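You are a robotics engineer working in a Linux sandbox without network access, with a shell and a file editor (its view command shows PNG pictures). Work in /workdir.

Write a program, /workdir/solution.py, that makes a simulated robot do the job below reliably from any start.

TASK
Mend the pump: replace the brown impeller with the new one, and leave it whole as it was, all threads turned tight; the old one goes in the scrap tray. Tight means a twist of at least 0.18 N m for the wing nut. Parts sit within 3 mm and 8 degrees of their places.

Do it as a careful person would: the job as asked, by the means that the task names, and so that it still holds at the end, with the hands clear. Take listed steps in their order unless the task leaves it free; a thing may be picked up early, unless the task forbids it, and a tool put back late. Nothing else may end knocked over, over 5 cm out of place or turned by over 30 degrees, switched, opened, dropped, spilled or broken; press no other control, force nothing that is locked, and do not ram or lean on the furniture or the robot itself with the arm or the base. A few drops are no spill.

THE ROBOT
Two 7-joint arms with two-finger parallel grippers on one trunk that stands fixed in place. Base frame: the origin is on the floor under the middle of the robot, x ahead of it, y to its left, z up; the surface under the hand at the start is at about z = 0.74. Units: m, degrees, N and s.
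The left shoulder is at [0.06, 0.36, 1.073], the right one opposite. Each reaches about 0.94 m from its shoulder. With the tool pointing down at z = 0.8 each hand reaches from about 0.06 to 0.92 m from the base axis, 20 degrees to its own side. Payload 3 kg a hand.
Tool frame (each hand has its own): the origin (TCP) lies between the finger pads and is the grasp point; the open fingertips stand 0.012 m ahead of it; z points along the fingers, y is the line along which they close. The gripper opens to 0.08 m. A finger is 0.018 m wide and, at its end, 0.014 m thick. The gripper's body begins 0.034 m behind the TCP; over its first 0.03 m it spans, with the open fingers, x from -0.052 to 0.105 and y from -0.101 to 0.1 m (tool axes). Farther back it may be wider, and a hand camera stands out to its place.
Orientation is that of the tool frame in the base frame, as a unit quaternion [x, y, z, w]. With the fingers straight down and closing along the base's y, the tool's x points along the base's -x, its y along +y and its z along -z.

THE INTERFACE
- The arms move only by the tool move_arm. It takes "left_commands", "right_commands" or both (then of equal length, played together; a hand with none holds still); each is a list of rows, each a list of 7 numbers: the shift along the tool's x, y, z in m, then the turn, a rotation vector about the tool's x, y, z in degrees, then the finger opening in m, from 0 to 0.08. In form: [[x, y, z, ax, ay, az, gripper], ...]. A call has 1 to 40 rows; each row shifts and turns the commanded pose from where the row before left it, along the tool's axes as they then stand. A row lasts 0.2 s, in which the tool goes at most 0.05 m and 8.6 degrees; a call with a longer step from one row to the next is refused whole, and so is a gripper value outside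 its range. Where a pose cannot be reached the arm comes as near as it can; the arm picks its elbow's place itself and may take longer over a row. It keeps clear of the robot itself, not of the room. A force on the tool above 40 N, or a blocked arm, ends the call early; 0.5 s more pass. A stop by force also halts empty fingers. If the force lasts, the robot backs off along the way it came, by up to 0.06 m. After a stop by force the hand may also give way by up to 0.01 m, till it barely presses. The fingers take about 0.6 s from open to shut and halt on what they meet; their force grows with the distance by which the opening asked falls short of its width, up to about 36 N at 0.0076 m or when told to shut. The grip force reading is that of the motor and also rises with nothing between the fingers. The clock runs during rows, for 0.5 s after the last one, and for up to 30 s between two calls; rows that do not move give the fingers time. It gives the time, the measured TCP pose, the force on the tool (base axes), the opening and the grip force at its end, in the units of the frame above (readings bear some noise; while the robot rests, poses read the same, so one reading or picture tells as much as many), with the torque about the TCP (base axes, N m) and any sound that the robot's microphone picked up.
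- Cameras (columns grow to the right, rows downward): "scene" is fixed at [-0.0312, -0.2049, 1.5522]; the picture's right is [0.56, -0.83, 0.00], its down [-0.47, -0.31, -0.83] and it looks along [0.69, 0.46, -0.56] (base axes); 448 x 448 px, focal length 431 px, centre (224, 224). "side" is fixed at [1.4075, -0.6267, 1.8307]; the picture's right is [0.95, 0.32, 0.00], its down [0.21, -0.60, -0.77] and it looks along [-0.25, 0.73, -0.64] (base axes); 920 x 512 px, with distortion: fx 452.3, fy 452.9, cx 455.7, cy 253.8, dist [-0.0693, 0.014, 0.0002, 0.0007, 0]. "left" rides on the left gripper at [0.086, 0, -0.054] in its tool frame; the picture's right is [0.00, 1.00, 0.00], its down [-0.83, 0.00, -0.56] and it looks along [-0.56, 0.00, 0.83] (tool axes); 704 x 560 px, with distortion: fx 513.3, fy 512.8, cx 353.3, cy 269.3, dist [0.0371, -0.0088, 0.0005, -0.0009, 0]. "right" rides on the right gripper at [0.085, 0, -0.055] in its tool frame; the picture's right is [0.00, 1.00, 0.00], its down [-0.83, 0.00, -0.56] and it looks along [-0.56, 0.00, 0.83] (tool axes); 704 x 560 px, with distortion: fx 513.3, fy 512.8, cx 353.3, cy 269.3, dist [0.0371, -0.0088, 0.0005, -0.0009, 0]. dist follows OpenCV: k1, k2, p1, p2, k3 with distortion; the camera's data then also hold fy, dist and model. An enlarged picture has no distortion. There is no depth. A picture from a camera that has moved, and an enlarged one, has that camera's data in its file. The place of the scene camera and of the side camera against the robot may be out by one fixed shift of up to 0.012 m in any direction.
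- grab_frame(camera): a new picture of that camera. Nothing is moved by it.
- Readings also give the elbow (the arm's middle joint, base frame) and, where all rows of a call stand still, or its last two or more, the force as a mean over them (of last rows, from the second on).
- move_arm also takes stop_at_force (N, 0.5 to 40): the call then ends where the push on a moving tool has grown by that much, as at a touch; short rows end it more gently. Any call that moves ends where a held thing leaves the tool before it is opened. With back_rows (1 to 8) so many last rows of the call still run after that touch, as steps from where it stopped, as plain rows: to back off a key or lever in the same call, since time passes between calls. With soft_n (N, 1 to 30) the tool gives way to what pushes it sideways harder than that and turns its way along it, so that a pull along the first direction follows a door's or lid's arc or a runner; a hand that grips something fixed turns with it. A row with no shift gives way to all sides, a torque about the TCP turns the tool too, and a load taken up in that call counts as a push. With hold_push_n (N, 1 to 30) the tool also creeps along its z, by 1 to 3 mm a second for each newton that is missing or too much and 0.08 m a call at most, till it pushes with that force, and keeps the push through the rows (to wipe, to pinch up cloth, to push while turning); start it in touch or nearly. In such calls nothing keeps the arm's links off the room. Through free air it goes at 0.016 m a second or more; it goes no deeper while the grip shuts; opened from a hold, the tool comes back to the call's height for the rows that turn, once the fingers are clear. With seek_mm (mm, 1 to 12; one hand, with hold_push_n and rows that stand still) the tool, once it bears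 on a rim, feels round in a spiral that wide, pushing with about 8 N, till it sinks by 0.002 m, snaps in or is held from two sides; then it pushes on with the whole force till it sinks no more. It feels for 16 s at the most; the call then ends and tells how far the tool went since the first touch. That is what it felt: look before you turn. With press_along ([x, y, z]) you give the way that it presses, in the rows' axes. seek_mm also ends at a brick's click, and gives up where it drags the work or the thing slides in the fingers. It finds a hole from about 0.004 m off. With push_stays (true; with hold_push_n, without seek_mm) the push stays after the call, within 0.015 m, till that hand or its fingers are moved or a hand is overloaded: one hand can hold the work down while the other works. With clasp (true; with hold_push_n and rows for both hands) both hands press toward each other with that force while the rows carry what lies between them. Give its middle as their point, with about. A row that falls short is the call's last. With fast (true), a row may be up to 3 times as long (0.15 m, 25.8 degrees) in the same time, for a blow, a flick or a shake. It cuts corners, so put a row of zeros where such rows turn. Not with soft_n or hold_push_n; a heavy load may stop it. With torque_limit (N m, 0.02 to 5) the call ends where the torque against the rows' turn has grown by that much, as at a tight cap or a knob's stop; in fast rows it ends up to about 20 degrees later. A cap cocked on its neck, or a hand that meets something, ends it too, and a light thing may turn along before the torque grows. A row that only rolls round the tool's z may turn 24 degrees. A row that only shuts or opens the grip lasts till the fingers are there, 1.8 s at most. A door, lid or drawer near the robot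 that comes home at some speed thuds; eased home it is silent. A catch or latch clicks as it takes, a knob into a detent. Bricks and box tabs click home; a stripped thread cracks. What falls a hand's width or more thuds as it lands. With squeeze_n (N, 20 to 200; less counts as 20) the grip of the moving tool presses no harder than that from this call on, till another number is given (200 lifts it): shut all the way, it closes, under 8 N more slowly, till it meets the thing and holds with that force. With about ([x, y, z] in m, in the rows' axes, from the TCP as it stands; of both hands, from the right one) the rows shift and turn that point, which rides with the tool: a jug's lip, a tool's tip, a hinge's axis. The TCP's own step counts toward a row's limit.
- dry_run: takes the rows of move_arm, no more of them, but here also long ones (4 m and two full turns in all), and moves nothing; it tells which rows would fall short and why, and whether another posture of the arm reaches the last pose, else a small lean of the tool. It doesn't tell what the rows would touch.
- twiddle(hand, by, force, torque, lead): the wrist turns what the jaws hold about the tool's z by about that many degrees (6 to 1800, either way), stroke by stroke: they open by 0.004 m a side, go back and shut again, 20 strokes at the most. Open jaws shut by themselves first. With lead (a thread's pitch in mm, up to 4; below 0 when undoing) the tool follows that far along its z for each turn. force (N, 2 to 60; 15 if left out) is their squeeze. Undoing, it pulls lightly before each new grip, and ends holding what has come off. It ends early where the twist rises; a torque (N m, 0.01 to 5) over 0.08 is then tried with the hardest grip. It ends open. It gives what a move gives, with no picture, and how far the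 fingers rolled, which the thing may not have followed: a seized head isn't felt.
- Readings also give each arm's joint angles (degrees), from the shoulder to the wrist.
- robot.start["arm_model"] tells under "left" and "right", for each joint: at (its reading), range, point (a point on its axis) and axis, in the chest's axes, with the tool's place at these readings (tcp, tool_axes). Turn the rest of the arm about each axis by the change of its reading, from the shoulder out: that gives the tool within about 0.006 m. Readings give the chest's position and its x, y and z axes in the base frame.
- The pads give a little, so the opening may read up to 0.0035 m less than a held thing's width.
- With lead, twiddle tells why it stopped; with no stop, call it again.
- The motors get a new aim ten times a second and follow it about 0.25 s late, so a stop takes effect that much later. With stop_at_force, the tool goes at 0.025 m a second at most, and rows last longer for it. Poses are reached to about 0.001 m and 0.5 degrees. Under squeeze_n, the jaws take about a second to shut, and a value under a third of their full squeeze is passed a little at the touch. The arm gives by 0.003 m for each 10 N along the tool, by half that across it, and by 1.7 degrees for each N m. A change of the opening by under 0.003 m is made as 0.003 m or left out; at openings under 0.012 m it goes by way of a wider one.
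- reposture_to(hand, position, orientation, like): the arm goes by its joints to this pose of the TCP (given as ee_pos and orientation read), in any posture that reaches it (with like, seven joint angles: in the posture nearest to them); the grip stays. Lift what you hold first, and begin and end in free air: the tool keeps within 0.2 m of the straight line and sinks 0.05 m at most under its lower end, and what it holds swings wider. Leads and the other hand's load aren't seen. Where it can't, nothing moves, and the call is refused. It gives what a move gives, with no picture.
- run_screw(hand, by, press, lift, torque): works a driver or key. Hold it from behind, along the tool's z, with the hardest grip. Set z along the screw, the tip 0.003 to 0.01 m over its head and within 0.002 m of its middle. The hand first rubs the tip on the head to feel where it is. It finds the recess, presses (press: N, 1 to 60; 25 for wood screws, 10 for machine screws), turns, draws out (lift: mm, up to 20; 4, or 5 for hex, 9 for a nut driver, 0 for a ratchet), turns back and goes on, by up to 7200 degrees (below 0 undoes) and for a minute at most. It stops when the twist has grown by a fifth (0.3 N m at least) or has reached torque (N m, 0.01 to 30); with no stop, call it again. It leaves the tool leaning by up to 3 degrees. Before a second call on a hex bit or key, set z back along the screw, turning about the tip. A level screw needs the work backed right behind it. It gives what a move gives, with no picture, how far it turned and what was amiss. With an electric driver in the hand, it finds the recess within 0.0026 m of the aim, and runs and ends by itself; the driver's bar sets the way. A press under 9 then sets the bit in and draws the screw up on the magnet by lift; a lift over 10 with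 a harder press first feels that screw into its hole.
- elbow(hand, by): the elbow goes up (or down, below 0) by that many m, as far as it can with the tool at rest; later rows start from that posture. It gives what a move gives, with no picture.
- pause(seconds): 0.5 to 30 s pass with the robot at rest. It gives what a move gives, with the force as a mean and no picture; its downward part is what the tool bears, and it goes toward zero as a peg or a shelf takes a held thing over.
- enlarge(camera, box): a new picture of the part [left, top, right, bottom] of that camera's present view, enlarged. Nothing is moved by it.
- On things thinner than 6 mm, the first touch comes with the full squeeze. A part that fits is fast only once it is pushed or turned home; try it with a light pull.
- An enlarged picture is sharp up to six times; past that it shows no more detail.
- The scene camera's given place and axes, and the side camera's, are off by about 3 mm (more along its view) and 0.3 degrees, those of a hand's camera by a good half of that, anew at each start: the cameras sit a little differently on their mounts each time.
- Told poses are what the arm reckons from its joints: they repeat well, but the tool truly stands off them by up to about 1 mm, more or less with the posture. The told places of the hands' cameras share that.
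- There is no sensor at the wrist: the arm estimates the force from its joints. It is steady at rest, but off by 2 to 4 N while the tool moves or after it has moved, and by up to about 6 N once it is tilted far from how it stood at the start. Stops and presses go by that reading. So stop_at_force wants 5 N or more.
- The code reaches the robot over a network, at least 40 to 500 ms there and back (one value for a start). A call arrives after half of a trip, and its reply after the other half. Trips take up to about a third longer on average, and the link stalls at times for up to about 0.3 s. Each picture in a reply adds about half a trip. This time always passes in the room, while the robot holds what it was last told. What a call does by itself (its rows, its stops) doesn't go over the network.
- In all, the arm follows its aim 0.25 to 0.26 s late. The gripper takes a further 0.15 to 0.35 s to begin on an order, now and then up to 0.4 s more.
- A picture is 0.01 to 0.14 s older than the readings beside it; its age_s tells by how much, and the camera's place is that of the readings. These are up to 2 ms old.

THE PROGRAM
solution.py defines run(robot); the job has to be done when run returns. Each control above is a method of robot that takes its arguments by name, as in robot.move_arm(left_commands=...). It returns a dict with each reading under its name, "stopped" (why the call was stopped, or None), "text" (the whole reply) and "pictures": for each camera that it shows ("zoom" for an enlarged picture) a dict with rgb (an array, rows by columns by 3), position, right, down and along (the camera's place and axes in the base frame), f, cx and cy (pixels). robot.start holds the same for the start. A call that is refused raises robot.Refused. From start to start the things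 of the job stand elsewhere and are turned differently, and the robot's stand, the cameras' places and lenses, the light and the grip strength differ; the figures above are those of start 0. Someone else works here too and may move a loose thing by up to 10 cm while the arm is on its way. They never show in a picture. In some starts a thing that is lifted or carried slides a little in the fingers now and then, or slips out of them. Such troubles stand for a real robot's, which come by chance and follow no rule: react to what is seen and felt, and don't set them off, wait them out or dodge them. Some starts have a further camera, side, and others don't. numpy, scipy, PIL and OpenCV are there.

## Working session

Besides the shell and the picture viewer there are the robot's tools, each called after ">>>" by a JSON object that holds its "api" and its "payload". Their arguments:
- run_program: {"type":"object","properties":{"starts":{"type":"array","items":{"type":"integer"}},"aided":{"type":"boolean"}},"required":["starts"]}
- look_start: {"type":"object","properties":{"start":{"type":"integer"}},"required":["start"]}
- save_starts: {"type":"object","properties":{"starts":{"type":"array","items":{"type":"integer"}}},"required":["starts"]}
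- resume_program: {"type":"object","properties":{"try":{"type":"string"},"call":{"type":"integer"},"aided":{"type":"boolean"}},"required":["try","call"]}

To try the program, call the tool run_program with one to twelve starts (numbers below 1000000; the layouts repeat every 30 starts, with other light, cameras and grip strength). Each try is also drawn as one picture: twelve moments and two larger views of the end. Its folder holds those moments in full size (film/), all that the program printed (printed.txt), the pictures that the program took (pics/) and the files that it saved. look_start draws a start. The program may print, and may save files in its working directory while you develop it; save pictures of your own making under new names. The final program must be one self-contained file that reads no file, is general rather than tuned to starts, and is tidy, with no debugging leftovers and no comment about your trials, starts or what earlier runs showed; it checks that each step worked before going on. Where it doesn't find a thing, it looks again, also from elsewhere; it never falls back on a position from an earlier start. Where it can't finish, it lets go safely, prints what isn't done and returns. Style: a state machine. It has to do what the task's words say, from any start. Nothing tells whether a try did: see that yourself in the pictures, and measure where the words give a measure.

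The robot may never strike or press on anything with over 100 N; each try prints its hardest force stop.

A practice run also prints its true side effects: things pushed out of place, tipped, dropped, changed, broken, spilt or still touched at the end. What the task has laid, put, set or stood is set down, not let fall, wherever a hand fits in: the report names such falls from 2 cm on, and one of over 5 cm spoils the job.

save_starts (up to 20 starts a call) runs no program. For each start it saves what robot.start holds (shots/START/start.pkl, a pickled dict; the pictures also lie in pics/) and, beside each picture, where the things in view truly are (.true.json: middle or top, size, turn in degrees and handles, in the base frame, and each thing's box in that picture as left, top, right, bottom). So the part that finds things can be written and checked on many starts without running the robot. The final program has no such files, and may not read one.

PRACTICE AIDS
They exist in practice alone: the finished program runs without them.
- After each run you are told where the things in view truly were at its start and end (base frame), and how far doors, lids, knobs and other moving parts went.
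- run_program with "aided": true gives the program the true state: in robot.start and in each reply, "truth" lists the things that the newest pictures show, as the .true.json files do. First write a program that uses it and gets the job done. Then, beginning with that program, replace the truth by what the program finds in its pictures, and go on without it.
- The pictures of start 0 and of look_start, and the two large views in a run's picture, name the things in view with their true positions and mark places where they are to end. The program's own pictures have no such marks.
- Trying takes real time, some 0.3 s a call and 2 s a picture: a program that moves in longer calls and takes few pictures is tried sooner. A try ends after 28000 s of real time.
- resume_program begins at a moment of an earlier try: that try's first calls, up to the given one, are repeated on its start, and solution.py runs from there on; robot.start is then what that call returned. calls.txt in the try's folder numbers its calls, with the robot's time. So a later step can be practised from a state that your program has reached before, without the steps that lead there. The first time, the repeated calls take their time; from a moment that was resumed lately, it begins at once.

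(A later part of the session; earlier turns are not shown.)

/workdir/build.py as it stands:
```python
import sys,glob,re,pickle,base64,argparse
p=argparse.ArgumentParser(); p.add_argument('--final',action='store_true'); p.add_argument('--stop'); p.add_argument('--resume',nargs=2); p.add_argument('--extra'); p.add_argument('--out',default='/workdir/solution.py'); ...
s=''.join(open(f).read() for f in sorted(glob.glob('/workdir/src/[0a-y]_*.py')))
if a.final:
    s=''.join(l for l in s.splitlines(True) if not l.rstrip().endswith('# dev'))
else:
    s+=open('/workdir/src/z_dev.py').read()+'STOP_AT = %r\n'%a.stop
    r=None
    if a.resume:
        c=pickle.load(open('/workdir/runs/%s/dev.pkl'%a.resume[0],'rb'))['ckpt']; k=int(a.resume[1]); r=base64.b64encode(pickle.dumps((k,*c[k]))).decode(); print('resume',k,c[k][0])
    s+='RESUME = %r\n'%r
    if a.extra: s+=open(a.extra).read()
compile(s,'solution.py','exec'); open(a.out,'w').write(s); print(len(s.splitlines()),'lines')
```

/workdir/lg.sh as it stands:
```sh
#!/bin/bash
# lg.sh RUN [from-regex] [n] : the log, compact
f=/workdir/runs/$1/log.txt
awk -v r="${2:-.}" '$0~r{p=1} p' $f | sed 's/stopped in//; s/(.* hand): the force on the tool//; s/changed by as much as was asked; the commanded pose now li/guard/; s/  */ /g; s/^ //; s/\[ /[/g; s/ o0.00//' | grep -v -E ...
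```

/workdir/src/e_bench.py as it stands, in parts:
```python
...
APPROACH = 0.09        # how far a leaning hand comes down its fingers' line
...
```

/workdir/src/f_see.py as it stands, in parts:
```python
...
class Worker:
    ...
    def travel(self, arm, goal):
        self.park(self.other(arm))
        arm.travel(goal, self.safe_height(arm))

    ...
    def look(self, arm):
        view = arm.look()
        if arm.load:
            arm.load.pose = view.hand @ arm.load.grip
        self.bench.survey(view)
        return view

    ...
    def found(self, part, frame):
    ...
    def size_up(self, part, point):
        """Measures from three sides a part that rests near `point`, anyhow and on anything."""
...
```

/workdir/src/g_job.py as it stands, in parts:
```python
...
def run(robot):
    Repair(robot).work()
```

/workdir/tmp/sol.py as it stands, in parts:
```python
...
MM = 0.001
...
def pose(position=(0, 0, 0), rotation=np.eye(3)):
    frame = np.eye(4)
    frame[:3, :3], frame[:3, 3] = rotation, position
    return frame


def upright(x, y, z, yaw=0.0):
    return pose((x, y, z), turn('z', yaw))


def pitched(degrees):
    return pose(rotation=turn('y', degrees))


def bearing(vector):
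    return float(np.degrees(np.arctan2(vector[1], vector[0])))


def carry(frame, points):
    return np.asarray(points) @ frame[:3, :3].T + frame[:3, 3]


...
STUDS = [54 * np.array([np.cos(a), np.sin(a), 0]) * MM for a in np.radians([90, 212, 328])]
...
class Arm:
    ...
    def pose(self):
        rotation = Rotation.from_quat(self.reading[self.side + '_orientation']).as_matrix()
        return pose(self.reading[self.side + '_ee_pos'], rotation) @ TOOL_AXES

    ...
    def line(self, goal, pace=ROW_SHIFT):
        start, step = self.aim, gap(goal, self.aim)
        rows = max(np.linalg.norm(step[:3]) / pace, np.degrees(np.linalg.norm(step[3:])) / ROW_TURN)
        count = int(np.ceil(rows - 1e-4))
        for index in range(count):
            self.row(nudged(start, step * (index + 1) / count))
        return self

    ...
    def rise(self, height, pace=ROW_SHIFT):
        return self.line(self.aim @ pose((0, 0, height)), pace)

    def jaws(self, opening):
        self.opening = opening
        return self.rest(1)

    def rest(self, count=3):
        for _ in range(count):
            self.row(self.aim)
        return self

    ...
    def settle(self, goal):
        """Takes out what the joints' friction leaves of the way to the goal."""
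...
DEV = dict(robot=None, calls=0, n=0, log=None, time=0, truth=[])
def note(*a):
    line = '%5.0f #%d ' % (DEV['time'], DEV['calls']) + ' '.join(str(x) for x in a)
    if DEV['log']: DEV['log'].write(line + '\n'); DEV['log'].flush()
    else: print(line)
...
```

```bash
cd /workdir && ./lg.sh 035_start0 . 220 'settle|dry'
```

```text
446 #259 elbow left [61.9, 11.7, -59.3, 140.6, 18.9, 34.9, -58.8] [28.9, 6.5, -27.3, 141.0, 6.6, 33.4, -49.9] [0.5 -0.7 0.1]
449 #261 pump (562.6 161.3 750.1) y-120.5 t0.2 s0.82 n422 v1
458 #267 grasp housing 0.0294 [-0.6 2. 0.4]
465 #270 DROPPED 30 65 47 (592.2 226.9 849.8) y-120.5 t0.1
465 #270 ===== recover
467 #272 spot housing (625.7 258.5 787.9) y-119.2 t115.7 s0.78 o0.93 n191 v2
467 #272 ===== take_off_housing
479 #278 spot housing (625.7 258.2 788.4) y-119.5 t115.9 s0.80 o0.93 n185 v5
479 #278 spot housing (625.5 258.6 788.0) y-119.2 t115.7 s0.76 o0.92 n203 v5
479 #278 spot housing (626.1 258.3 788.3) y-119.4 t115.7 s0.74 o0.83 n185 v5
479 #278 size up housing (625.7 258.4 787.9) y-119.4 t115.8 s0.74 n553 v5
505 #285 pinch height -0.1 [-0.6 3.3 -1.8] (642.0 281.8 837.3) y38.7 t36.8
507 #286 pinch housing 0.0185 of 0.028 [-0.9 2.4 -0.8]
519 #294 spot housing (615.6 255.9 788.5) y-120.6 t116.0 s0.79 o0.90 n186 v9
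519 #294 spot housing (615.5 256.3 787.9) y-120.2 t115.7 s0.76 o0.89 n201 v9
519 #294 spot housing (616.2 256.4 788.5) y-120.4 t115.6 s0.74 o0.76 n186 v9
519 #294 size up housing (615.6 256.2 787.9) y-120.3 t115.8 s0.74 n552 v9
546 #303 pinch height 0.1 [-0.4 1. 1.1] (632.4 279.3 837.2) y37.6 t36.8
548 #304 pinch housing 0.0181 of 0.028 [0.1 2. 1.2]
555 #309 elbow left [51.2, 19.0, -40.6, 120.7, 17.4, 45.8, 61.3] [35.7, 16.0, -24.5, 121.0, 9.5, 44.6, 66.5] [0.2 1.1 -0.5]
561 #313 spot housing (611.9 244.4 788.3) y-113.8 t116.0 s0.80 o0.86 n183 v13
561 #313 spot housing (611.9 244.4 787.9) y-113.4 t115.7 s0.78 o0.84 n205 v13
561 #313 spot housing (612.1 244.8 788.1) y-113.9 t115.6 s0.74 o0.72 n185 v13
561 #313 size up housing (611.9 244.5 788.0) y-113.4 t115.8 s0.74 n547 v13
589 #322 pinch height 0.0 [-1. 1.2 1.6] (625.9 269.4 837.4) y44.5 t36.8
591 #323 pinch housing 0.0185 of 0.028 [-1.1 1.8 0. ]
602 #331 spot housing (605.4 236.0 788.2) y-116.2 t115.9 s0.76 o0.76 n173 v17
602 #331 spot housing (605.4 236.2 788.0) y-115.7 t115.7 s0.78 o0.74 n206 v17
602 #331 spot housing (606.1 236.2 788.3) y-116.2 t115.6 s0.73 o0.64 n182 v17
602 #331 size up housing (605.5 236.1 787.8) y-115.9 t115.8 s0.73 n540 v17
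621 #335 elbow left [45.3, 24.5, -35.3, 122.4, 22.3, 39.3, 37.1] [34.4, 22.0, -24.2, 122.8, 14.5, 37.8, 42.3] [0.2 0.1 -0.3]
633 #341 pinch height 0.3 [-1. 0.8 0.8] (620.4 260.4 837.2) y42.1 t36.8
635 #342 pinch housing 0.0 of 0.028 [-1.2 1.7 0.2]
640 #345 short left [-0.0017 0.0018 0.0001 0.0007 0.0027 0.0014] (609.0 224.8 934.5) y59.4 t0.0 [37.3, 14.6, -23.7, 122.8, 8.4, 43.9, 67.5] []
648 #351 spot housing (602.8 227.0 788.4) y-125.6 t116.0 s0.74 o0.68 n165 v21
648 #351 spot housing (603.0 227.3 787.8) y-125.1 t115.7 s0.77 o0.70 n200 v21
648 #351 spot housing (603.3 227.3 788.1) y-125.7 t115.6 s0.73 o0.56 n189 v21
648 #351 size up housing (603.0 227.2 787.8) y-125.4 t115.7 s0.73 n540 v21
676 #360 pinch height 0.4 [-2.5 1.6 2.1] (621.7 248.7 837.2) y32.6 t36.7
678 #361 pinch housing 0.0 of 0.028 [-2.8 0.8 1. ]
690 #369 spot housing (597.6 236.0 788.1) y-121.6 t116.0 s0.71 o0.72 n161 v25
690 #369 spot housing (597.6 236.0 787.5) y-121.2 t115.7 s0.77 o0.72 n204 v25
690 #369 spot housing (598.2 235.7 788.3) y-121.7 t115.7 s0.70 o0.63 n176 v25
690 #369 size up housing (597.7 235.9 787.8) y-121.6 t115.7 s0.69 n515 v25
707 #373 elbow left [47.4, 23.9, -37.0, 123.8, 23.0, 39.0, 31.0] [36.1, 21.2, -25.6, 124.2, 14.8, 37.5, 36.7] [0.3 -0.1 0. ]
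719 #379 pinch height 0.7 [0.2 2. 0.4] (614.9 258.7 837.2) y36.4 t36.7
721 #380 pinch housing 0.0 of 0.028 [-1.7 1.5 -0.5]
733 #388 spot housing (596.9 237.2 787.9) y-121.1 t115.9 s0.74 o0.71 n167 v29
733 #388 spot housing (596.8 237.2 787.7) y-120.8 t115.7 s0.77 o0.72 n206 v29
733 #388 spot housing (597.1 237.1 788.5) y-121.2 t115.7 s0.72 o0.63 n179 v29
733 #388 size up housing (596.8 237.1 788.0) y-121.1 t115.7 s0.72 n531 v29
759 #395 pinch height 0.6 [-1.4 0.5 -0.2] (613.8 260.0 837.4) y36.9 t36.7
761 #396 pinch housing 0.0185 of 0.028 [-1.3 -0.5 -0.2]
768 #401 elbow left [49.0, 14.6, -35.4, 124.3, 12.3, 44.4, 64.8] [49.0, 14.6, -35.4, 124.3, 12.3, 44.4, 64.8] [0. 0. 0.]
773 #405 spot housing (593.5 237.9 788.2) y-119.7 t116.0 s0.74 o0.71 n164 v33
773 #405 spot housing (593.6 238.2 787.8) y-119.4 t115.7 s0.77 o0.70 n204 v33
773 #405 spot housing (593.9 238.2 788.3) y-119.8 t115.7 s0.71 o0.63 n177 v33
773 #405 size up housing (593.6 238.2 787.8) y-119.6 t115.8 s0.73 n536 v33
790 #409 elbow left [51.2, 24.2, -40.8, 124.6, 25.1, 39.5, 31.4] [42.6, 21.6, -32.1, 125.0, 18.7, 38.0, 35.7] [0. 0.2 -0.1]
802 #415 pinch height 1.5 [0. -0.8 1.6] (610.1 261.4 837.2) y38.4 t36.7
804 #416 pinch housing 0.0 of 0.028 [-0.9 -0.9 1.4]
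807 #418 PRINT take_off_housing: no good grip on the housing
807 #418 ===== recover
807 #418 ===== take_off_housing
816 #424 spot housing (588.2 240.7 788.1) y-117.6 t115.9 s0.76 o0.71 n162 v37
816 #424 spot housing (588.0 240.7 787.8) y-117.3 t115.6 s0.79 o0.69 n207 v37
816 #424 spot housing (588.6 240.9 788.4) y-117.8 t115.7 s0.69 o0.64 n174 v37
816 #424 size up housing (588.2 240.7 787.9) y-117.5 t115.8 s0.73 n527 v37
842 #433 pinch height -0.2 [-0.9 2.3 -0.1] (603.5 264.3 837.6) y-138.8 t27.1
844 #434 pinch housing 0.0 of 0.028 [-1.5 3.7 0.1]
852 #439 elbow left [51.0, 13.5, -37.5, 126.5, 12.0, 43.3, 65.2] [51.0, 13.5, -37.5, 126.5, 12.0, 43.3, 65.2] [0. 0. 0.]
858 #443 spot housing (589.2 242.0 788.3) y-116.8 t116.0 s0.74 o0.73 n160 v41
858 #443 spot housing (589.2 241.9 787.5) y-116.6 t115.7 s0.79 o0.72 n211 v41
858 #443 spot housing (589.7 242.4 788.5) y-117.0 t115.8 s0.71 o0.65 n177 v41
858 #443 size up housing (589.2 242.1 787.9) y-116.6 t115.8 s0.70 n514 v41
884 #452 pinch height 0.1 [-1.3 1.8 0.5] (604.2 265.9 837.6) y-137.9 t27.1
886 #453 pinch housing 0.0185 of 0.028 [-0.6 3. 3.8]
894 #458 elbow left [54.1, 14.4, -40.9, 126.1, 13.6, 43.9, 64.1] [54.1, 14.4, -40.9, 126.1, 13.6, 43.9, 64.1] [-0.1 0. 0. ]
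900 #462 spot housing (583.0 245.2 788.3) y-112.8 t116.0 s0.76 o0.75 n163 v45
900 #462 spot housing (582.7 245.2 787.9) y-112.4 t115.6 s0.79 o0.70 n207 v45
900 #462 spot housing (583.4 245.2 788.3) y-112.8 t115.8 s0.72 o0.67 n178 v45
900 #462 size up housing (583.0 245.1 788.0) y-112.4 t115.8 s0.69 n500 v45
925 #471 pinch height -0.3 [-1.5 0.9 1.2] (596.2 270.0 837.6) y-133.7 t27.2
928 #472 pinch housing 0.0188 of 0.028 [-0.6 2.5 6.5]
936 #477 elbow left [55.7, 13.1, -42.5, 128.0, 12.8, 42.7, 64.8] [55.7, 13.1, -42.5, 128.0, 12.8, 42.7, 64.8] [0. 0. 0.]
941 #481 spot housing (574.8 246.9 788.1) y-113.8 t116.0 s0.78 o0.73 n157 v49
941 #481 spot housing (574.7 247.1 787.8) y-113.6 t115.7 s0.79 o0.67 n209 v49
941 #481 spot housing (575.1 246.9 788.0) y-114.1 t115.6 s0.71 o0.67 n178 v49
941 #481 size up housing (574.8 247.0 787.8) y-113.8 t115.8 s0.73 n527 v49
966 #490 pinch height -0.5 [-0.9 2.5 2. ] (588.5 271.5 837.5) y-135.1 t27.1
968 #491 pinch housing 0.0246 of 0.028 [-1.3 2. 3.6]
979 #496 release height -0.1 [-2.3 0.5 1. ] 0.0183 (632.8 370.7 777.5) y-117.9 t40.3
984 #500 elbow left [38.9, 20.3, -35.2, 134.1, -121.9, 21.5, -22.9] [27.1, 18.0, -23.3, 134.9, -121.3, 25.0, -26.5] [-0.1 0.1 -0.1]
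988 #502 refit housing (634.5 370.8 750.3) y-115.8 t1.2 s0.18 o0.83 n61 v52
988 #502 spot housing (641.9 370.9 749.9) y-118.5 t0.1 s0.85 o0.93 n287 v52
990 #504 refit housing (642.0 370.6 749.9) y-118.5 t0.0 s0.84 o0.99 n284 v53
991 #506 refit housing (642.0 370.6 749.9) y-118.5 t0.0 s0.85 o0.99 n556 v54
991 #506 refit housing (642.0 370.5 749.9) y-118.5 t0.0 s0.87 o0.99 n277 v54
1000 #512 grasp housing 0.0294 [-2.4 1.8 0.8]
1001 #514 load housing (-0.1 -0.1 -53.9) y-89.8 t0.2 s0.85 n249 v55
1001 #514 grip moved [0.2 -0.14 -0.25] [0.1 0. 0.1]
1005 #516 load housing (-0.1 -0.1 -53.9) y-89.8 t0.2 s0.85 n250 v56
1005 #516 grip moved [-0. -0. 0.] [-0. 0. 0.]
1008 #518 set down housing short -0.4 [-0.9 2.3 0.5] 0.0294 (550.0 460.0 750.0) y-123.3 t0.0
1010 #519 ===== pull_old_impeller
1010 #519 TRUTH [([0.552, 0.457, 0.78], -123.0, 0)] bench (550.0 460.0 750.0) y-123.3 t0.0 v56
1012 #521 refit housing (549.6 459.0 750.1) y-123.3 t0.0 s0.85 o0.99 n287 v57
1014 #523 refit housing (549.7 458.9 749.9) y-123.3 t0.1 s0.82 o0.98 n536 v58
1014 #523 refit housing (549.8 458.7 749.8) y-123.3 t0.0 s0.86 o0.99 n273 v58
1022 #529 grasp housing 0.0294 [-2.3 1.7 2.6]
1024 #531 load housing (-0.3 0.0 -54.2) y-90.3 t0.0 s0.85 n250 v59
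1024 #531 grip moved [0.32 0.05 -0.49] [0. 0. 0.]
1027 #532 short left [-0.0012 0.0014 0.001 -0.006 0.0016 -0.0013] (585.0 206.0 903.1) y-30.2 t0.1 [10.6, 14.3, 5.9, 127.3, -2.8, 38.6, -11.7] []
1030 #534 DROPPED 22 45 47 (584.3 205.7 848.7) y-120.5 t0.3
1030 #534 ===== recover
1032 #536 spot housing (630.4 239.5 784.9) y-104.7 t107.1 s0.73 o0.92 n182 v60
1032 #536 ===== take_off_housing
1044 #542 spot housing (630.2 239.1 785.5) y-104.8 t107.5 s0.77 o0.92 n180 v63
1044 #542 spot housing (562.7 164.1 799.1) y-120.6 t2.0 s0.43 o0.65 n96 v63
1044 #542 spot housing (568.5 163.4 800.4) y-121.8 t2.4 s0.38 o0.79 n80 v63
1044 #542 size up housing (630.2 239.4 785.2) y-104.8 t107.3 s0.72 n540 v63
1072 #551 pinch height 0.8 [-0.8 1.1 0.5] (641.7 255.8 838.6) y46.4 t27.5
1074 #552 pinch housing 0.0 of 0.028 [-2.2 1.6 1.3]
1085 #560 spot housing (618.0 235.0 788.4) y-97.8 t116.0 s0.81 o0.84 n168 v67
1085 #560 spot housing (562.5 163.8 798.8) y-120.5 t1.6 s0.42 o0.65 n95 v67
1085 #560 spot housing (618.6 235.3 788.3) y-98.0 t115.7 s0.74 o0.73 n190 v67
1085 #560 size up housing (618.0 235.3 787.7) y-97.7 t115.8 s0.73 n528 v67
1110 #566 pinch height 0.9 [-1.5 1.6 0.6] (624.5 263.1 837.1) y60.3 t36.8
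1112 #567 pinch housing 0.0182 of 0.028 [-0.1 1.8 2. ]
1123 #575 spot housing (615.0 235.4 788.3) y-101.7 t116.0 s0.80 o0.83 n162 v71
1123 #575 spot housing (615.0 235.7 787.8) y-101.4 t115.6 s0.80 o0.78 n210 v71
1123 #575 spot housing (615.4 235.6 788.2) y-101.6 t115.7 s0.74 o0.73 n192 v71
1123 #575 size up housing (615.1 235.6 787.8) y-101.6 t115.7 s0.75 n543 v71
1152 #584 pinch height 1.4 [-2.9 1. 0.7] (623.5 262.8 837.2) y56.4 t36.7
1154 #585 pinch housing 0.0186 of 0.028 [-1.4 1. 1.1]
1165 #593 spot housing (611.4 235.2 788.3) y-100.1 t116.0 s0.80 o0.81 n159 v75
1165 #593 spot housing (611.7 235.7 787.9) y-99.7 t115.6 s0.78 o0.76 n196 v75
1165 #593 spot housing (611.9 235.6 788.1) y-100.1 t115.7 s0.77 o0.73 n197 v75
1165 #593 size up housing (611.6 235.6 787.7) y-100.0 t115.7 s0.75 n535 v75
1193 #602 pinch height 1.4 [-1.5 2. 1. ] (619.2 263.0 837.1) y58.0 t36.7
1195 #603 pinch housing 0.0188 of 0.028 [-0.9 4.4 3.8]
1203 #608 short left [-0.0009 0.0019 -0.0009 -0.0045 0.0001 0.0007] (607.2 286.7 934.4) y-55.1 t0.0 [25.8, 11.8, -18.2, 125.7, 5.0, 43.1, -50.8] []
1208 #612 spot housing (609.1 234.8 788.3) y-101.8 t115.9 s0.77 o0.79 n155 v79
1208 #612 spot housing (608.9 234.8 787.7) y-101.5 t115.6 s0.81 o0.74 n204 v79
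1208 #612 spot housing (609.3 235.2 788.3) y-101.7 t115.7 s0.73 o0.71 n187 v79
1208 #612 size up housing (609.1 235.0 787.9) y-101.5 t115.7 s0.72 n512 v79
1224 #616 elbow left [46.8, 24.2, -37.0, 123.3, 23.1, 39.2, 50.7] [34.8, 21.3, -24.8, 123.8, 14.6, 37.5, 56.4] [-0.3 0.3 -0.9]
1236 #622 pinch height 0.3 [-0.6 1.1 1.1] (617.5 262.2 837.3) y56.5 t36.7
1238 #623 pinch housing 0.0188 of 0.028 [-0.6 2.6 3.6]
1250 #631 spot housing (607.1 235.4 788.6) y-103.5 t115.9 s0.77 o0.79 n155 v83
1250 #631 spot housing (607.4 235.4 787.6) y-103.0 t115.6 s0.80 o0.75 n202 v83
1250 #631 spot housing (607.9 235.5 788.4) y-103.4 t115.8 s0.72 o0.70 n184 v83
1250 #631 size up housing (607.4 235.5 788.0) y-103.3 t115.7 s0.72 n509 v83
1277 #639 pinch height 0.9 [-1.3 1.8 0.7] (616.6 262.5 837.4) y54.7 t36.7
1279 #640 pinch housing 0.0186 of 0.028 [0.5 3. 4. ]
1291 #648 spot housing (605.6 235.8 788.4) y-104.4 t115.9 s0.75 o0.78 n152 v87
1291 #648 spot housing (605.6 236.2 788.0) y-103.9 t115.6 s0.78 o0.74 n200 v87
1291 #648 spot housing (605.8 236.0 788.2) y-104.3 t115.7 s0.72 o0.70 n180 v87
1291 #648 size up housing (605.7 236.0 788.0) y-104.3 t115.7 s0.73 n518 v87
1307 #652 elbow left [48.9, 24.6, -39.0, 123.5, 24.5, 39.6, 47.0] [41.7, 22.5, -31.7, 123.8, 19.1, 38.4, 50.6] [0. -0.1 0. ]
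1320 #658 pinch height 1.4 [-0.3 1.6 0.1] (615.3 262.8 837.4) y53.8 t36.7
1322 #659 pinch housing 0.0186 of 0.028 [-1.5 3.3 2.9]
1333 #667 spot housing (604.4 236.2 788.6) y-105.2 t116.0 s0.77 o0.78 n158 v91
1333 #667 spot housing (604.5 236.6 787.6) y-104.7 t115.6 s0.79 o0.74 n200 v91
1333 #667 spot housing (604.9 236.5 788.2) y-105.1 t115.7 s0.71 o0.69 n182 v91
1333 #667 size up housing (604.6 236.6 787.8) y-105.0 t115.7 s0.72 n512 v91
1350 #671 elbow left [47.6, 24.0, -37.7, 123.8, 23.1, 39.2, 47.4] [36.1, 21.1, -26.0, 124.3, 14.9, 37.7, 53.0] [0.1 0.2 0.3]
1363 #677 pinch height 1.7 [-2.4 2.4 0.8] (614.5 263.3 837.2) y53.1 t36.7
1365 #678 pinch housing 0.0185 of 0.028 [-0.3 2. 3.3]
1367 #680 PRINT take_off_housing: no good grip on the housing
1367 #680 ===== recover
1367 #680 ===== take_off_housing
1376 #686 spot housing (604.6 236.3 788.5) y-105.6 t116.0 s0.76 o0.79 n155 v95
1376 #686 spot housing (604.9 236.3 787.9) y-105.2 t115.6 s0.79 o0.74 n202 v95
1376 #686 spot housing (605.4 236.5 788.4) y-105.7 t115.7 s0.72 o0.69 n186 v95
1376 #686 size up housing (604.8 236.4 788.0) y-105.4 t115.7 s0.71 n509 v95
1400 #695 pinch height 0.0 [-1.1 2.3 0.7] (614.8 262.7 837.7) y-126.7 t27.0
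1402 #696 pinch housing 0.0188 of 0.028 [-0.7 2.9 5.7]
1415 #704 spot housing (598.0 240.9 788.6) y-100.3 t115.9 s0.80 o0.78 n165 v99
1415 #704 spot housing (598.2 240.9 787.8) y-100.1 t115.6 s0.80 o0.73 n203 v99
1415 #704 spot housing (598.6 241.2 788.2) y-100.6 t115.7 s0.74 o0.71 n188 v99
1415 #704 size up housing (598.2 241.1 788.0) y-100.1 t115.7 s0.73 n516 v99
1442 #713 pinch height -0.7 [-2. 3.6 1.2] (605.8 268.1 837.6) y-121.5 t27.1
1445 #714 pinch housing 0.0 of 0.028 [-3.5 2.5 1.5]
1457 #722 spot housing (608.4 231.1 785.7) y-89.7 t107.6 s0.75 o0.79 n145 v103
1457 #722 spot housing (608.6 231.0 785.2) y-89.3 t107.1 s0.77 o0.71 n205 v103
1457 #722 spot housing (561.3 159.6 796.2) y-118.6 t0.7 s0.35 o0.67 n82 v103
1457 #722 size up housing (608.6 231.1 785.5) y-89.4 t107.3 s0.71 n509 v103
1484 #731 pinch height -0.2 [0.2 0.5 0.6] (615.2 249.5 839.1) y-118.0 t17.6
1486 #732 pinch housing 0.0244 of 0.028 [-0.3 0.6 4.4]
1497 #737 release height -1.0 [-2.6 0.9 -0.9] 0.0185 (621.8 380.5 775.7) y-117.2 t40.2
1504 #741 refit housing (626.2 377.5 749.8) y-117.4 t0.0 s0.84 o0.99 n284 v106
1506 #743 refit housing (626.2 377.6 749.8) y-117.4 t0.0 s0.84 o0.99 n553 v107
1506 #743 refit housing (626.3 377.7 749.8) y-117.4 t0.0 s0.87 o0.99 n277 v107
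1514 #749 grasp housing 0.0294 [-2.7 2.5 0.9]
1516 #751 load housing (-0.8 0.1 -54.5) y-89.6 t0.2 s0.84 n247 v108
1516 #751 grip moved [0.45 0.08 -0.37] [0.1 0.1 0.1]
1518 #753 load housing (-0.8 0.1 -54.5) y-89.6 t0.2 s0.85 n249 v109
1518 #753 grip moved [-0.01 -0. 0.01] [-0. 0. -0.]
1522 #755 set down housing short -0.5 [-1.7 1.5 2.2] 0.0294 (600.0 440.0 750.0) y-126.2 t0.0
1524 #756 ===== pull_old_impeller
1524 #756 TRUTH [([0.601, 0.438, 0.78], -126.0, 0)] bench (600.0 440.0 750.0) y-126.2 t0.0 v109
1526 #758 refit housing (598.7 439.7 750.1) y-125.8 t0.1 s0.83 o0.99 n283 v110
1528 #759 short left [0.0018 0.0008 0.0006 0.0018 0.0057 -0.0015] (598.7 439.7 832.1) y-35.8 t0.0 [-7.9, 22.2, -0.4, 128.9, 0.7, 28.6, -44.6] []
1529 #761 refit housing (598.8 439.7 750.0) y-125.8 t0.1 s0.83 o0.99 n544 v111
1529 #761 refit housing (598.9 439.6 750.0) y-125.8 t0.1 s0.87 o0.99 n275 v111
1537 #767 grasp housing 0.0294 [0. 2.2 0.5]
1539 #769 load housing (0.5 0.3 -54.3) y-90.1 t0.3 s0.85 n246 v112
1539 #769 grip moved [0.05 0.3 -0.58] [0.1 0.1 0.1]
1543 #770 short left [-0.0022 0.0001 -0.0001 0.0014 -0.003 -0.0061] (552.4 176.4 903.2) y-30.5 t0.4 [10.6, 11.5, 9.6, 131.3, -2.5, 37.8, -8.2] []
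1546 #772 DROPPED -10 15 47 (552.6 176.0 849.0) y-120.8 t0.4
1546 #772 ===== recover
1548 #774 spot housing (561.2 159.0 796.1) y-121.2 t5.4 s0.32 o0.84 n109 v113
1554 #776 spot housing (518.9 201.5 784.9) y-133.9 t47.9 s0.72 o0.59 n225 v114
1554 #776 ===== take_off_housing
1562 #778 refit housing (518.4 201.1 785.1) y-133.8 t47.9 s0.79 o0.91 n267 v115
1563 #780 refit housing (518.3 201.2 785.3) y-133.8 t47.9 s0.70 o0.92 n456 v116
1563 #780 refit housing (518.6 200.9 785.5) y-133.8 t48.0 s0.80 o0.93 n252 v116
1569 #784 grasp housing 0.0294 [-1.4 1.8 0.6]
1571 #786 load housing (0.8 -1.1 -53.7) y-89.8 t1.3 s0.84 n242 v117
```

```bash
cd /workdir && python3 show.py 035_start0 3 520 4 6 18 50 51 104; ./lg.sh 035_start0 '^ *1569' 60 'settle|dry'
```

```text
1569 #784 grasp housing 0.0294 [-1.4 1.8 0.6]
1571 #786 load housing (0.8 -1.1 -53.7) y-89.8 t1.3 s0.84 n242 v117
1571 #786 grip moved [1.05 -1.12 0.54] [-1.2 -0.4 0.2]
1575 #788 load housing (0.8 -1.2 -53.7) y-89.9 t1.3 s0.87 n249 v118
1575 #788 grip moved [-0. -0.04 0.02] [-0. 0. -0.]
1579 #790 set down housing short -0.4 [-2.8 1.7 2.9] 0.0294 (650.0 330.0 750.0) y-137.8 t0.0
1581 #791 ===== pull_old_impeller
1581 #791 TRUTH [([0.651, 0.328, 0.78], -137.0, 0)] bench (650.0 330.0 750.0) y-137.8 t0.0 v118
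1582 #793 refit housing (649.5 330.8 750.1) y-137.6 t0.0 s0.86 o0.99 n293 v119
1584 #795 refit housing (649.5 330.6 750.0) y-137.6 t0.1 s0.84 o0.99 n548 v120
1584 #795 refit housing (649.6 330.4 749.9) y-137.6 t0.0 s0.90 o0.99 n283 v120
1592 #801 grasp housing 0.0294 [-1.1 2. 0.1]
1594 #803 load housing (-0.3 0.1 -54.1) y-90.2 t0.1 s0.87 n254 v121
1594 #803 grip moved [-0.01 0.08 -0.42] [0. 0.1 0.1]
1599 #805 DROPPED 4 -3 45 (566.1 158.6 845.9) y-118.6 t0.2
1599 #805 ===== recover
1601 #807 spot housing (565.5 158.6 818.4) y-117.9 t0.1 s0.81 o1.00 n277 v122
1601 #807 ===== take_off_housing
1607 #809 refit housing (565.8 158.7 819.0) y-117.9 t0.1 s0.81 o1.00 n274 v123
1609 #811 refit housing (565.9 158.5 818.9) y-117.9 t0.1 s0.75 o0.99 n489 v124
1609 #811 refit housing (566.0 158.3 818.8) y-117.9 t0.1 s0.86 o0.99 n273 v124
1616 #816 grasp housing 0.0294 [-2.2 1.9 0.7]
1617 #818 load housing (0.9 -0.1 -54.5) y-90.2 t0.2 s0.85 n250 v125
1617 #818 grip moved [0.16 -0.11 -0.35] [-0.1 0.1 -0. ]
1620 #820 load housing (0.9 -0.1 -54.5) y-90.2 t0.1 s0.83 n246 v126
1620 #820 grip moved [0.01 0.01 -0.01] [0. 0. 0.]
1624 #822 set down housing short -0.4 [-0.5 1.8 -0.6] 0.0294 (650.0 330.0 750.0) y-108.1 t0.0
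1626 #823 ===== pull_old_impeller
1626 #823 TRUTH [([0.652, 0.329, 0.78], -108.0, 0)] bench (650.0 330.0 750.0) y-108.1 t0.0 v126
1628 #825 refit housing (649.5 330.7 749.8) y-107.9 t0.1 s0.83 o0.98 n279 v127
1629 #827 refit housing (649.5 330.6 750.0) y-107.9 t0.0 s0.82 o0.99 n535 v128
1629 #827 refit housing (649.5 330.5 750.1) y-107.9 t0.0 s0.87 o0.99 n277 v128
1638 #833 grasp housing 0.0295 [-2. 1.6 0.6]
1639 #835 load housing (-0.1 0.2 -55.5) y-90.2 t0.2 s0.84 n252 v129
1639 #835 grip moved [0.34 0.15 -0.37] [0. 0. -0.1]
1645 #837 SOUND heard: thud
1645 #837 DROPPED 20 95 47 (582.8 256.5 849.0) y-120.5 t0.0
1645 #837 ===== recover
1647 #839 spot housing (598.6 278.7 749.7) y-132.6 t0.1 s0.73 o0.90 n276 v130
1647 #839 ===== take_off_housing
1650 #841 refit housing (599.1 278.5 749.8) y-132.6 t0.1 s0.79 o0.99 n266 v131
1652 #843 refit housing (599.0 278.5 749.9) y-132.6 t0.1 s0.78 o0.99 n532 v132
1652 #843 refit housing (598.9 278.5 749.9) y-132.6 t0.1 s0.81 o0.99 n277 v132
1660 #849 grasp housing 0.0284 [-2.2 1.4 0.4]
1662 #851 load housing (0.2 0.2 -54.5) y-30.0 t0.2 s0.84 n240 v133
1662 #851 grip moved [0.64 0.16 -0.31] [0. 0. 0.3]
1665 #853 load housing (0.2 0.2 -54.5) y-30.0 t0.2 s0.84 n242 v134
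1665 #853 grip moved [0.01 0.01 -0. ] [-0. -0. 0.]
1669 #855 set down housing short -0.6 [-1.3 2.4 0. ] 0.0283 (630.0 430.0 750.0) y-128.0 t0.0
1671 #856 ===== pull_old_impeller
1671 #856 TRUTH [([0.633, 0.428, 0.78], -127.0, 0)] bench (630.0 430.0 750.0) y-128.0 t0.0 v134
```

View /workdir/tmp/m.png

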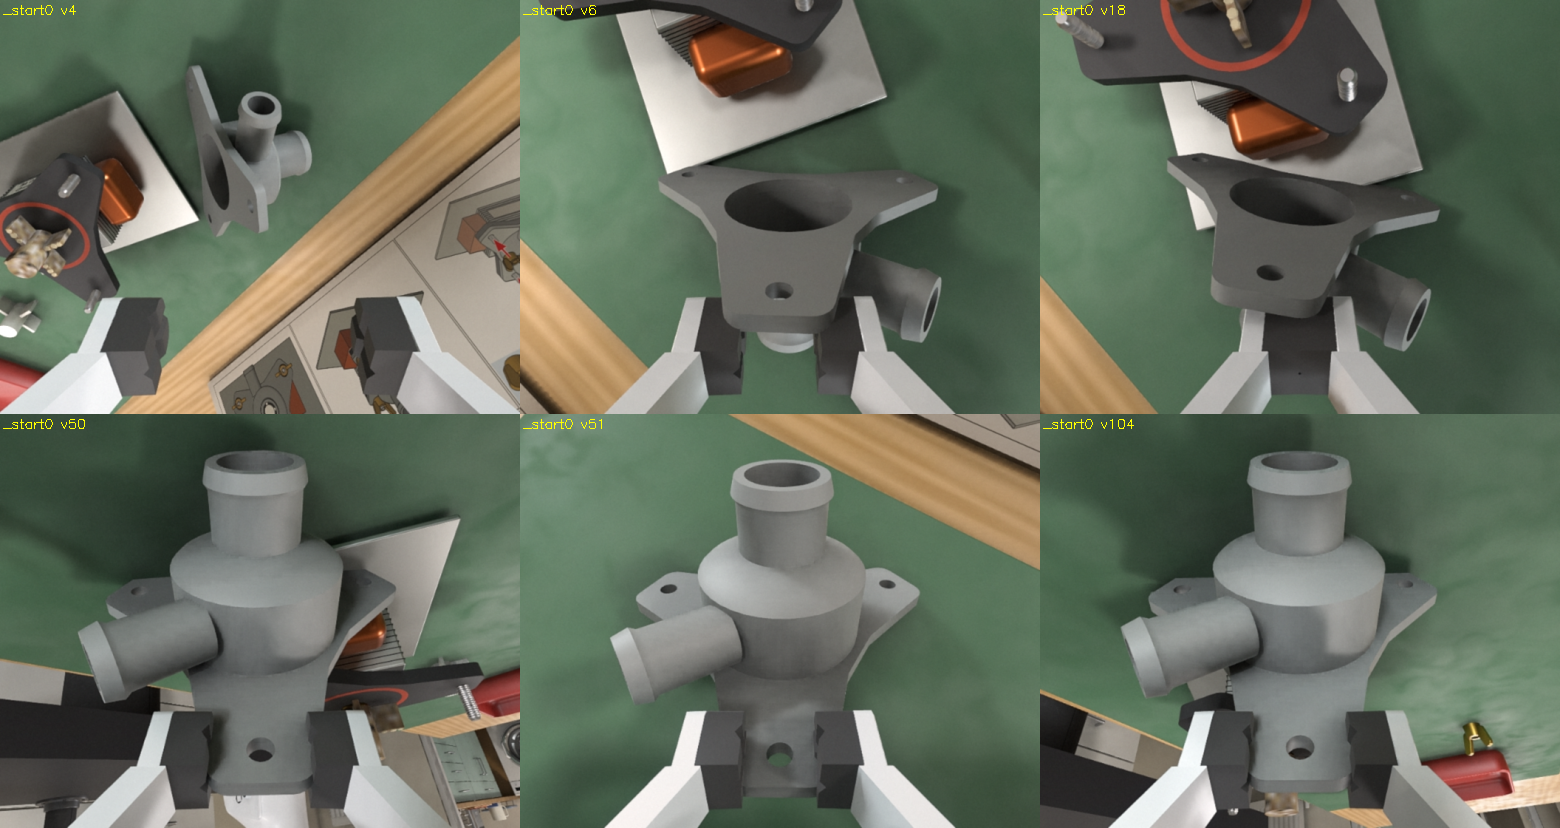

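```bash
cd /workdir && cat > tmp/x8.py <<'EOF'
def truth_of(name):
    return [(x['centre'], x['yaw'], x.get('tilt')) for x in DEV['truth'] if name in x['name'] and 'centre' in x]
def EXTRA(job, state):
    arm, bench = job.arm, job.bench; h = bench.housing
    for pitch, flip, depth, opening in ((80, 180, 0.003, 0.052), (90, 180, 0.003, 0.04), (90, 0, 0.003, 0.04), (90, 180, -0.003, 0.04)):
        g = job.size_up(h, h.middle); job.found(h, g.pose)
        stud = max(STUDS, key=lambda s: carry(h.pose, s)[2])
        grip = upright(*stud[:2], 2.5 * MM, bearing(stud)) @ pitched(pitch) @ upright(0, 0, depth, flip)
        hand = h.pose @ grip
        arm.opening = opening
        job.travel(arm, hand @ pose((0, 0, APPROACH)))
        arm.line(hand @ pose((0, 0, 0.03)), 0.01).rest(2).run(); arm.look(); note('above', truth_of('housing'), DEV['n'])
        arm.line(hand, 0.005).rest(2).run(); arm.settle(hand); arm.look(); note('down', truth_of('housing'), DEV['n'])
        for w in (0.03, 0.024, 0.018, 0):
            arm.jaws(w).rest(3).run(); arm.look(); note('shut', w, arm.width, arm.reading['left_grasp_force'], truth_of('housing'), DEV['n'])
        arm.jaws(opening).rest(3).rise(0.05, 0.01).run()
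EOF
python3 build.py --resume 035_start0 272 --extra tmp/x8.py
```

```text
resume 272 take_off_housing
2366 lines
```

>>> {"api": "resume_program", "payload": {"try": "035_start0", "call": 272, "aided": true}}

```text
start 0: the program ran to its end; ended at 638 s after 92 calls; force stops 0; side effects: none; picture: runs/036_start0/film.png
truly, at the start (base frame, m): drain pump motor middle [0.566, 0.159, 0.784], turned -121.0 degrees; impeller middle [0.572, 0.008, 0.762], turned 160.0 degrees; pump housing middle [0.566, 0.159, 0.832], turned -121.0 degrees; wing nut middle [0.609, 0.133, 0.817], turned -121.0 degrees; wing nut middle [0.562, 0.215, 0.817], turned -121.0 degrees; wing nut middle [0.515, 0.137, 0.817], turned -121.0 degrees; scrap tray top [0.612, -0.132, 0.754], turned -91.0 degrees; scrap tray middle [0.612, -0.132, 0.761], turned -91.0 degrees; green parts board middle [0.575, 0.159, 0.745], turned -91.0 degrees; drain pump leaflet middle [0.878, 0.205, 0.873], turned -90.0 degrees
truly, at the end (base frame, m): drain pump motor middle [0.566, 0.159, 0.784], turned -120.0 degrees; impeller middle [0.572, 0.008, 0.762], turned 160.0 degrees; pump housing middle [0.621, 0.257, 0.774], turned 5.0 degrees; wing nut middle [0.481, -0.011, 0.76], turned 34.0 degrees; wing nut middle [0.65, -0.01, 0.76], turned 43.0 degrees; wing nut middle [0.54, 0.351, 0.76], turned -46.0 degrees; brown impeller middle [0.562, 0.161, 0.816], turned -120.0 degrees; scrap tray top [0.612, -0.132, 0.754], turned -91.0 degrees; green parts board middle [0.575, 0.159, 0.745], turned -91.0 degrees; drain pump leaflet middle [0.878, 0.205, 0.873], turned -90.0 degrees; scrap tray middle [0.612, -0.132, 0.761], turned -91.0 degrees
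```

```bash
cd /workdir && ./lg.sh 036_start0 . 100 'settle|dry|spot'; python3 show.py 036_start0 4 400 4 5 6 7 8 9 13 14 15 16 17 18
```

```text
476 #278 size up housing (625.8 258.4 787.8) y-119.5 t115.8 s0.73 n546 v3
493 #281 above [([0.649, 0.272, 0.774], -7.0, 116)] 4
499 #286 down [([0.649, 0.272, 0.774], -7.0, 116)] 5
501 #288 shut 0.03 0.0304 0.1 [([0.649, 0.272, 0.774], -7.0, 116)] 6
503 #290 shut 0.024 0.0244 0.0 [([0.644, 0.27, 0.774], -14.0, 113)] 7
505 #292 shut 0.018 0.0188 17.2 [([0.643, 0.265, 0.774], -4.0, 117)] 8
507 #294 shut 0 0.0183 35.6 [([0.643, 0.266, 0.774], -4.0, 117)] 9
518 #301 size up housing (620.6 251.1 787.9) y-117.8 t115.8 s0.74 n559 v12
537 #304 above [([0.643, 0.265, 0.774], -6.0, 116)] 13
543 #309 down [([0.643, 0.265, 0.774], -6.0, 116)] 14
545 #311 shut 0.03 0.0304 0.1 [([0.643, 0.265, 0.774], -6.0, 116)] 15
547 #313 shut 0.024 0.0251 19.4 [([0.643, 0.265, 0.774], -6.0, 116)] 16
549 #315 shut 0.018 0.0248 35.5 [([0.643, 0.265, 0.774], -6.0, 116)] 17
550 #317 shut 0 0.0248 35.0 [([0.643, 0.265, 0.774], -6.0, 116)] 18
557 #321 elbow left [48.0, 18.9, -37.0, 119.9, 15.6, 45.9, 62.4] [25.9, 15.6, -14.1, 120.2, 5.2, 44.7, 69.4] [0. 0.2 0.2]
563 #325 size up housing (620.8 251.2 788.0) y-118.0 t115.8 s0.74 n552 v21
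580 #328 above [([0.643, 0.265, 0.774], -6.0, 116)] 22
585 #332 down [([0.643, 0.265, 0.774], -6.0, 116)] 23
587 #334 shut 0.03 0.0298 0.0 [([0.643, 0.265, 0.774], -6.0, 116)] 24
589 #336 shut 0.024 0.0252 17.6 [([0.643, 0.265, 0.774], -6.0, 116)] 25
591 #338 shut 0.018 0.0248 34.5 [([0.643, 0.265, 0.774], -6.0, 116)] 26
592 #340 shut 0 0.0248 34.9 [([0.643, 0.265, 0.774], -6.0, 116)] 27
605 #347 size up housing (620.9 251.1 787.8) y-117.9 t115.8 s0.72 n540 v30
622 #350 above [([0.643, 0.265, 0.774], -6.0, 116)] 31
628 #355 down [([0.643, 0.26, 0.776], 8.0, 120)] 32
630 #357 shut 0.03 0.0298 0.1 [([0.637, 0.259, 0.774], -6.0, 116)] 33
631 #359 shut 0.024 0.0238 0.1 [([0.621, 0.257, 0.774], 5.0, 116)] 34
633 #361 shut 0.018 0.0178 0.0 [([0.621, 0.257, 0.774], 5.0, 116)] 35
635 #363 shut 0 0.0 28.2 [([0.621, 0.257, 0.774], 5.0, 116)] 36
```

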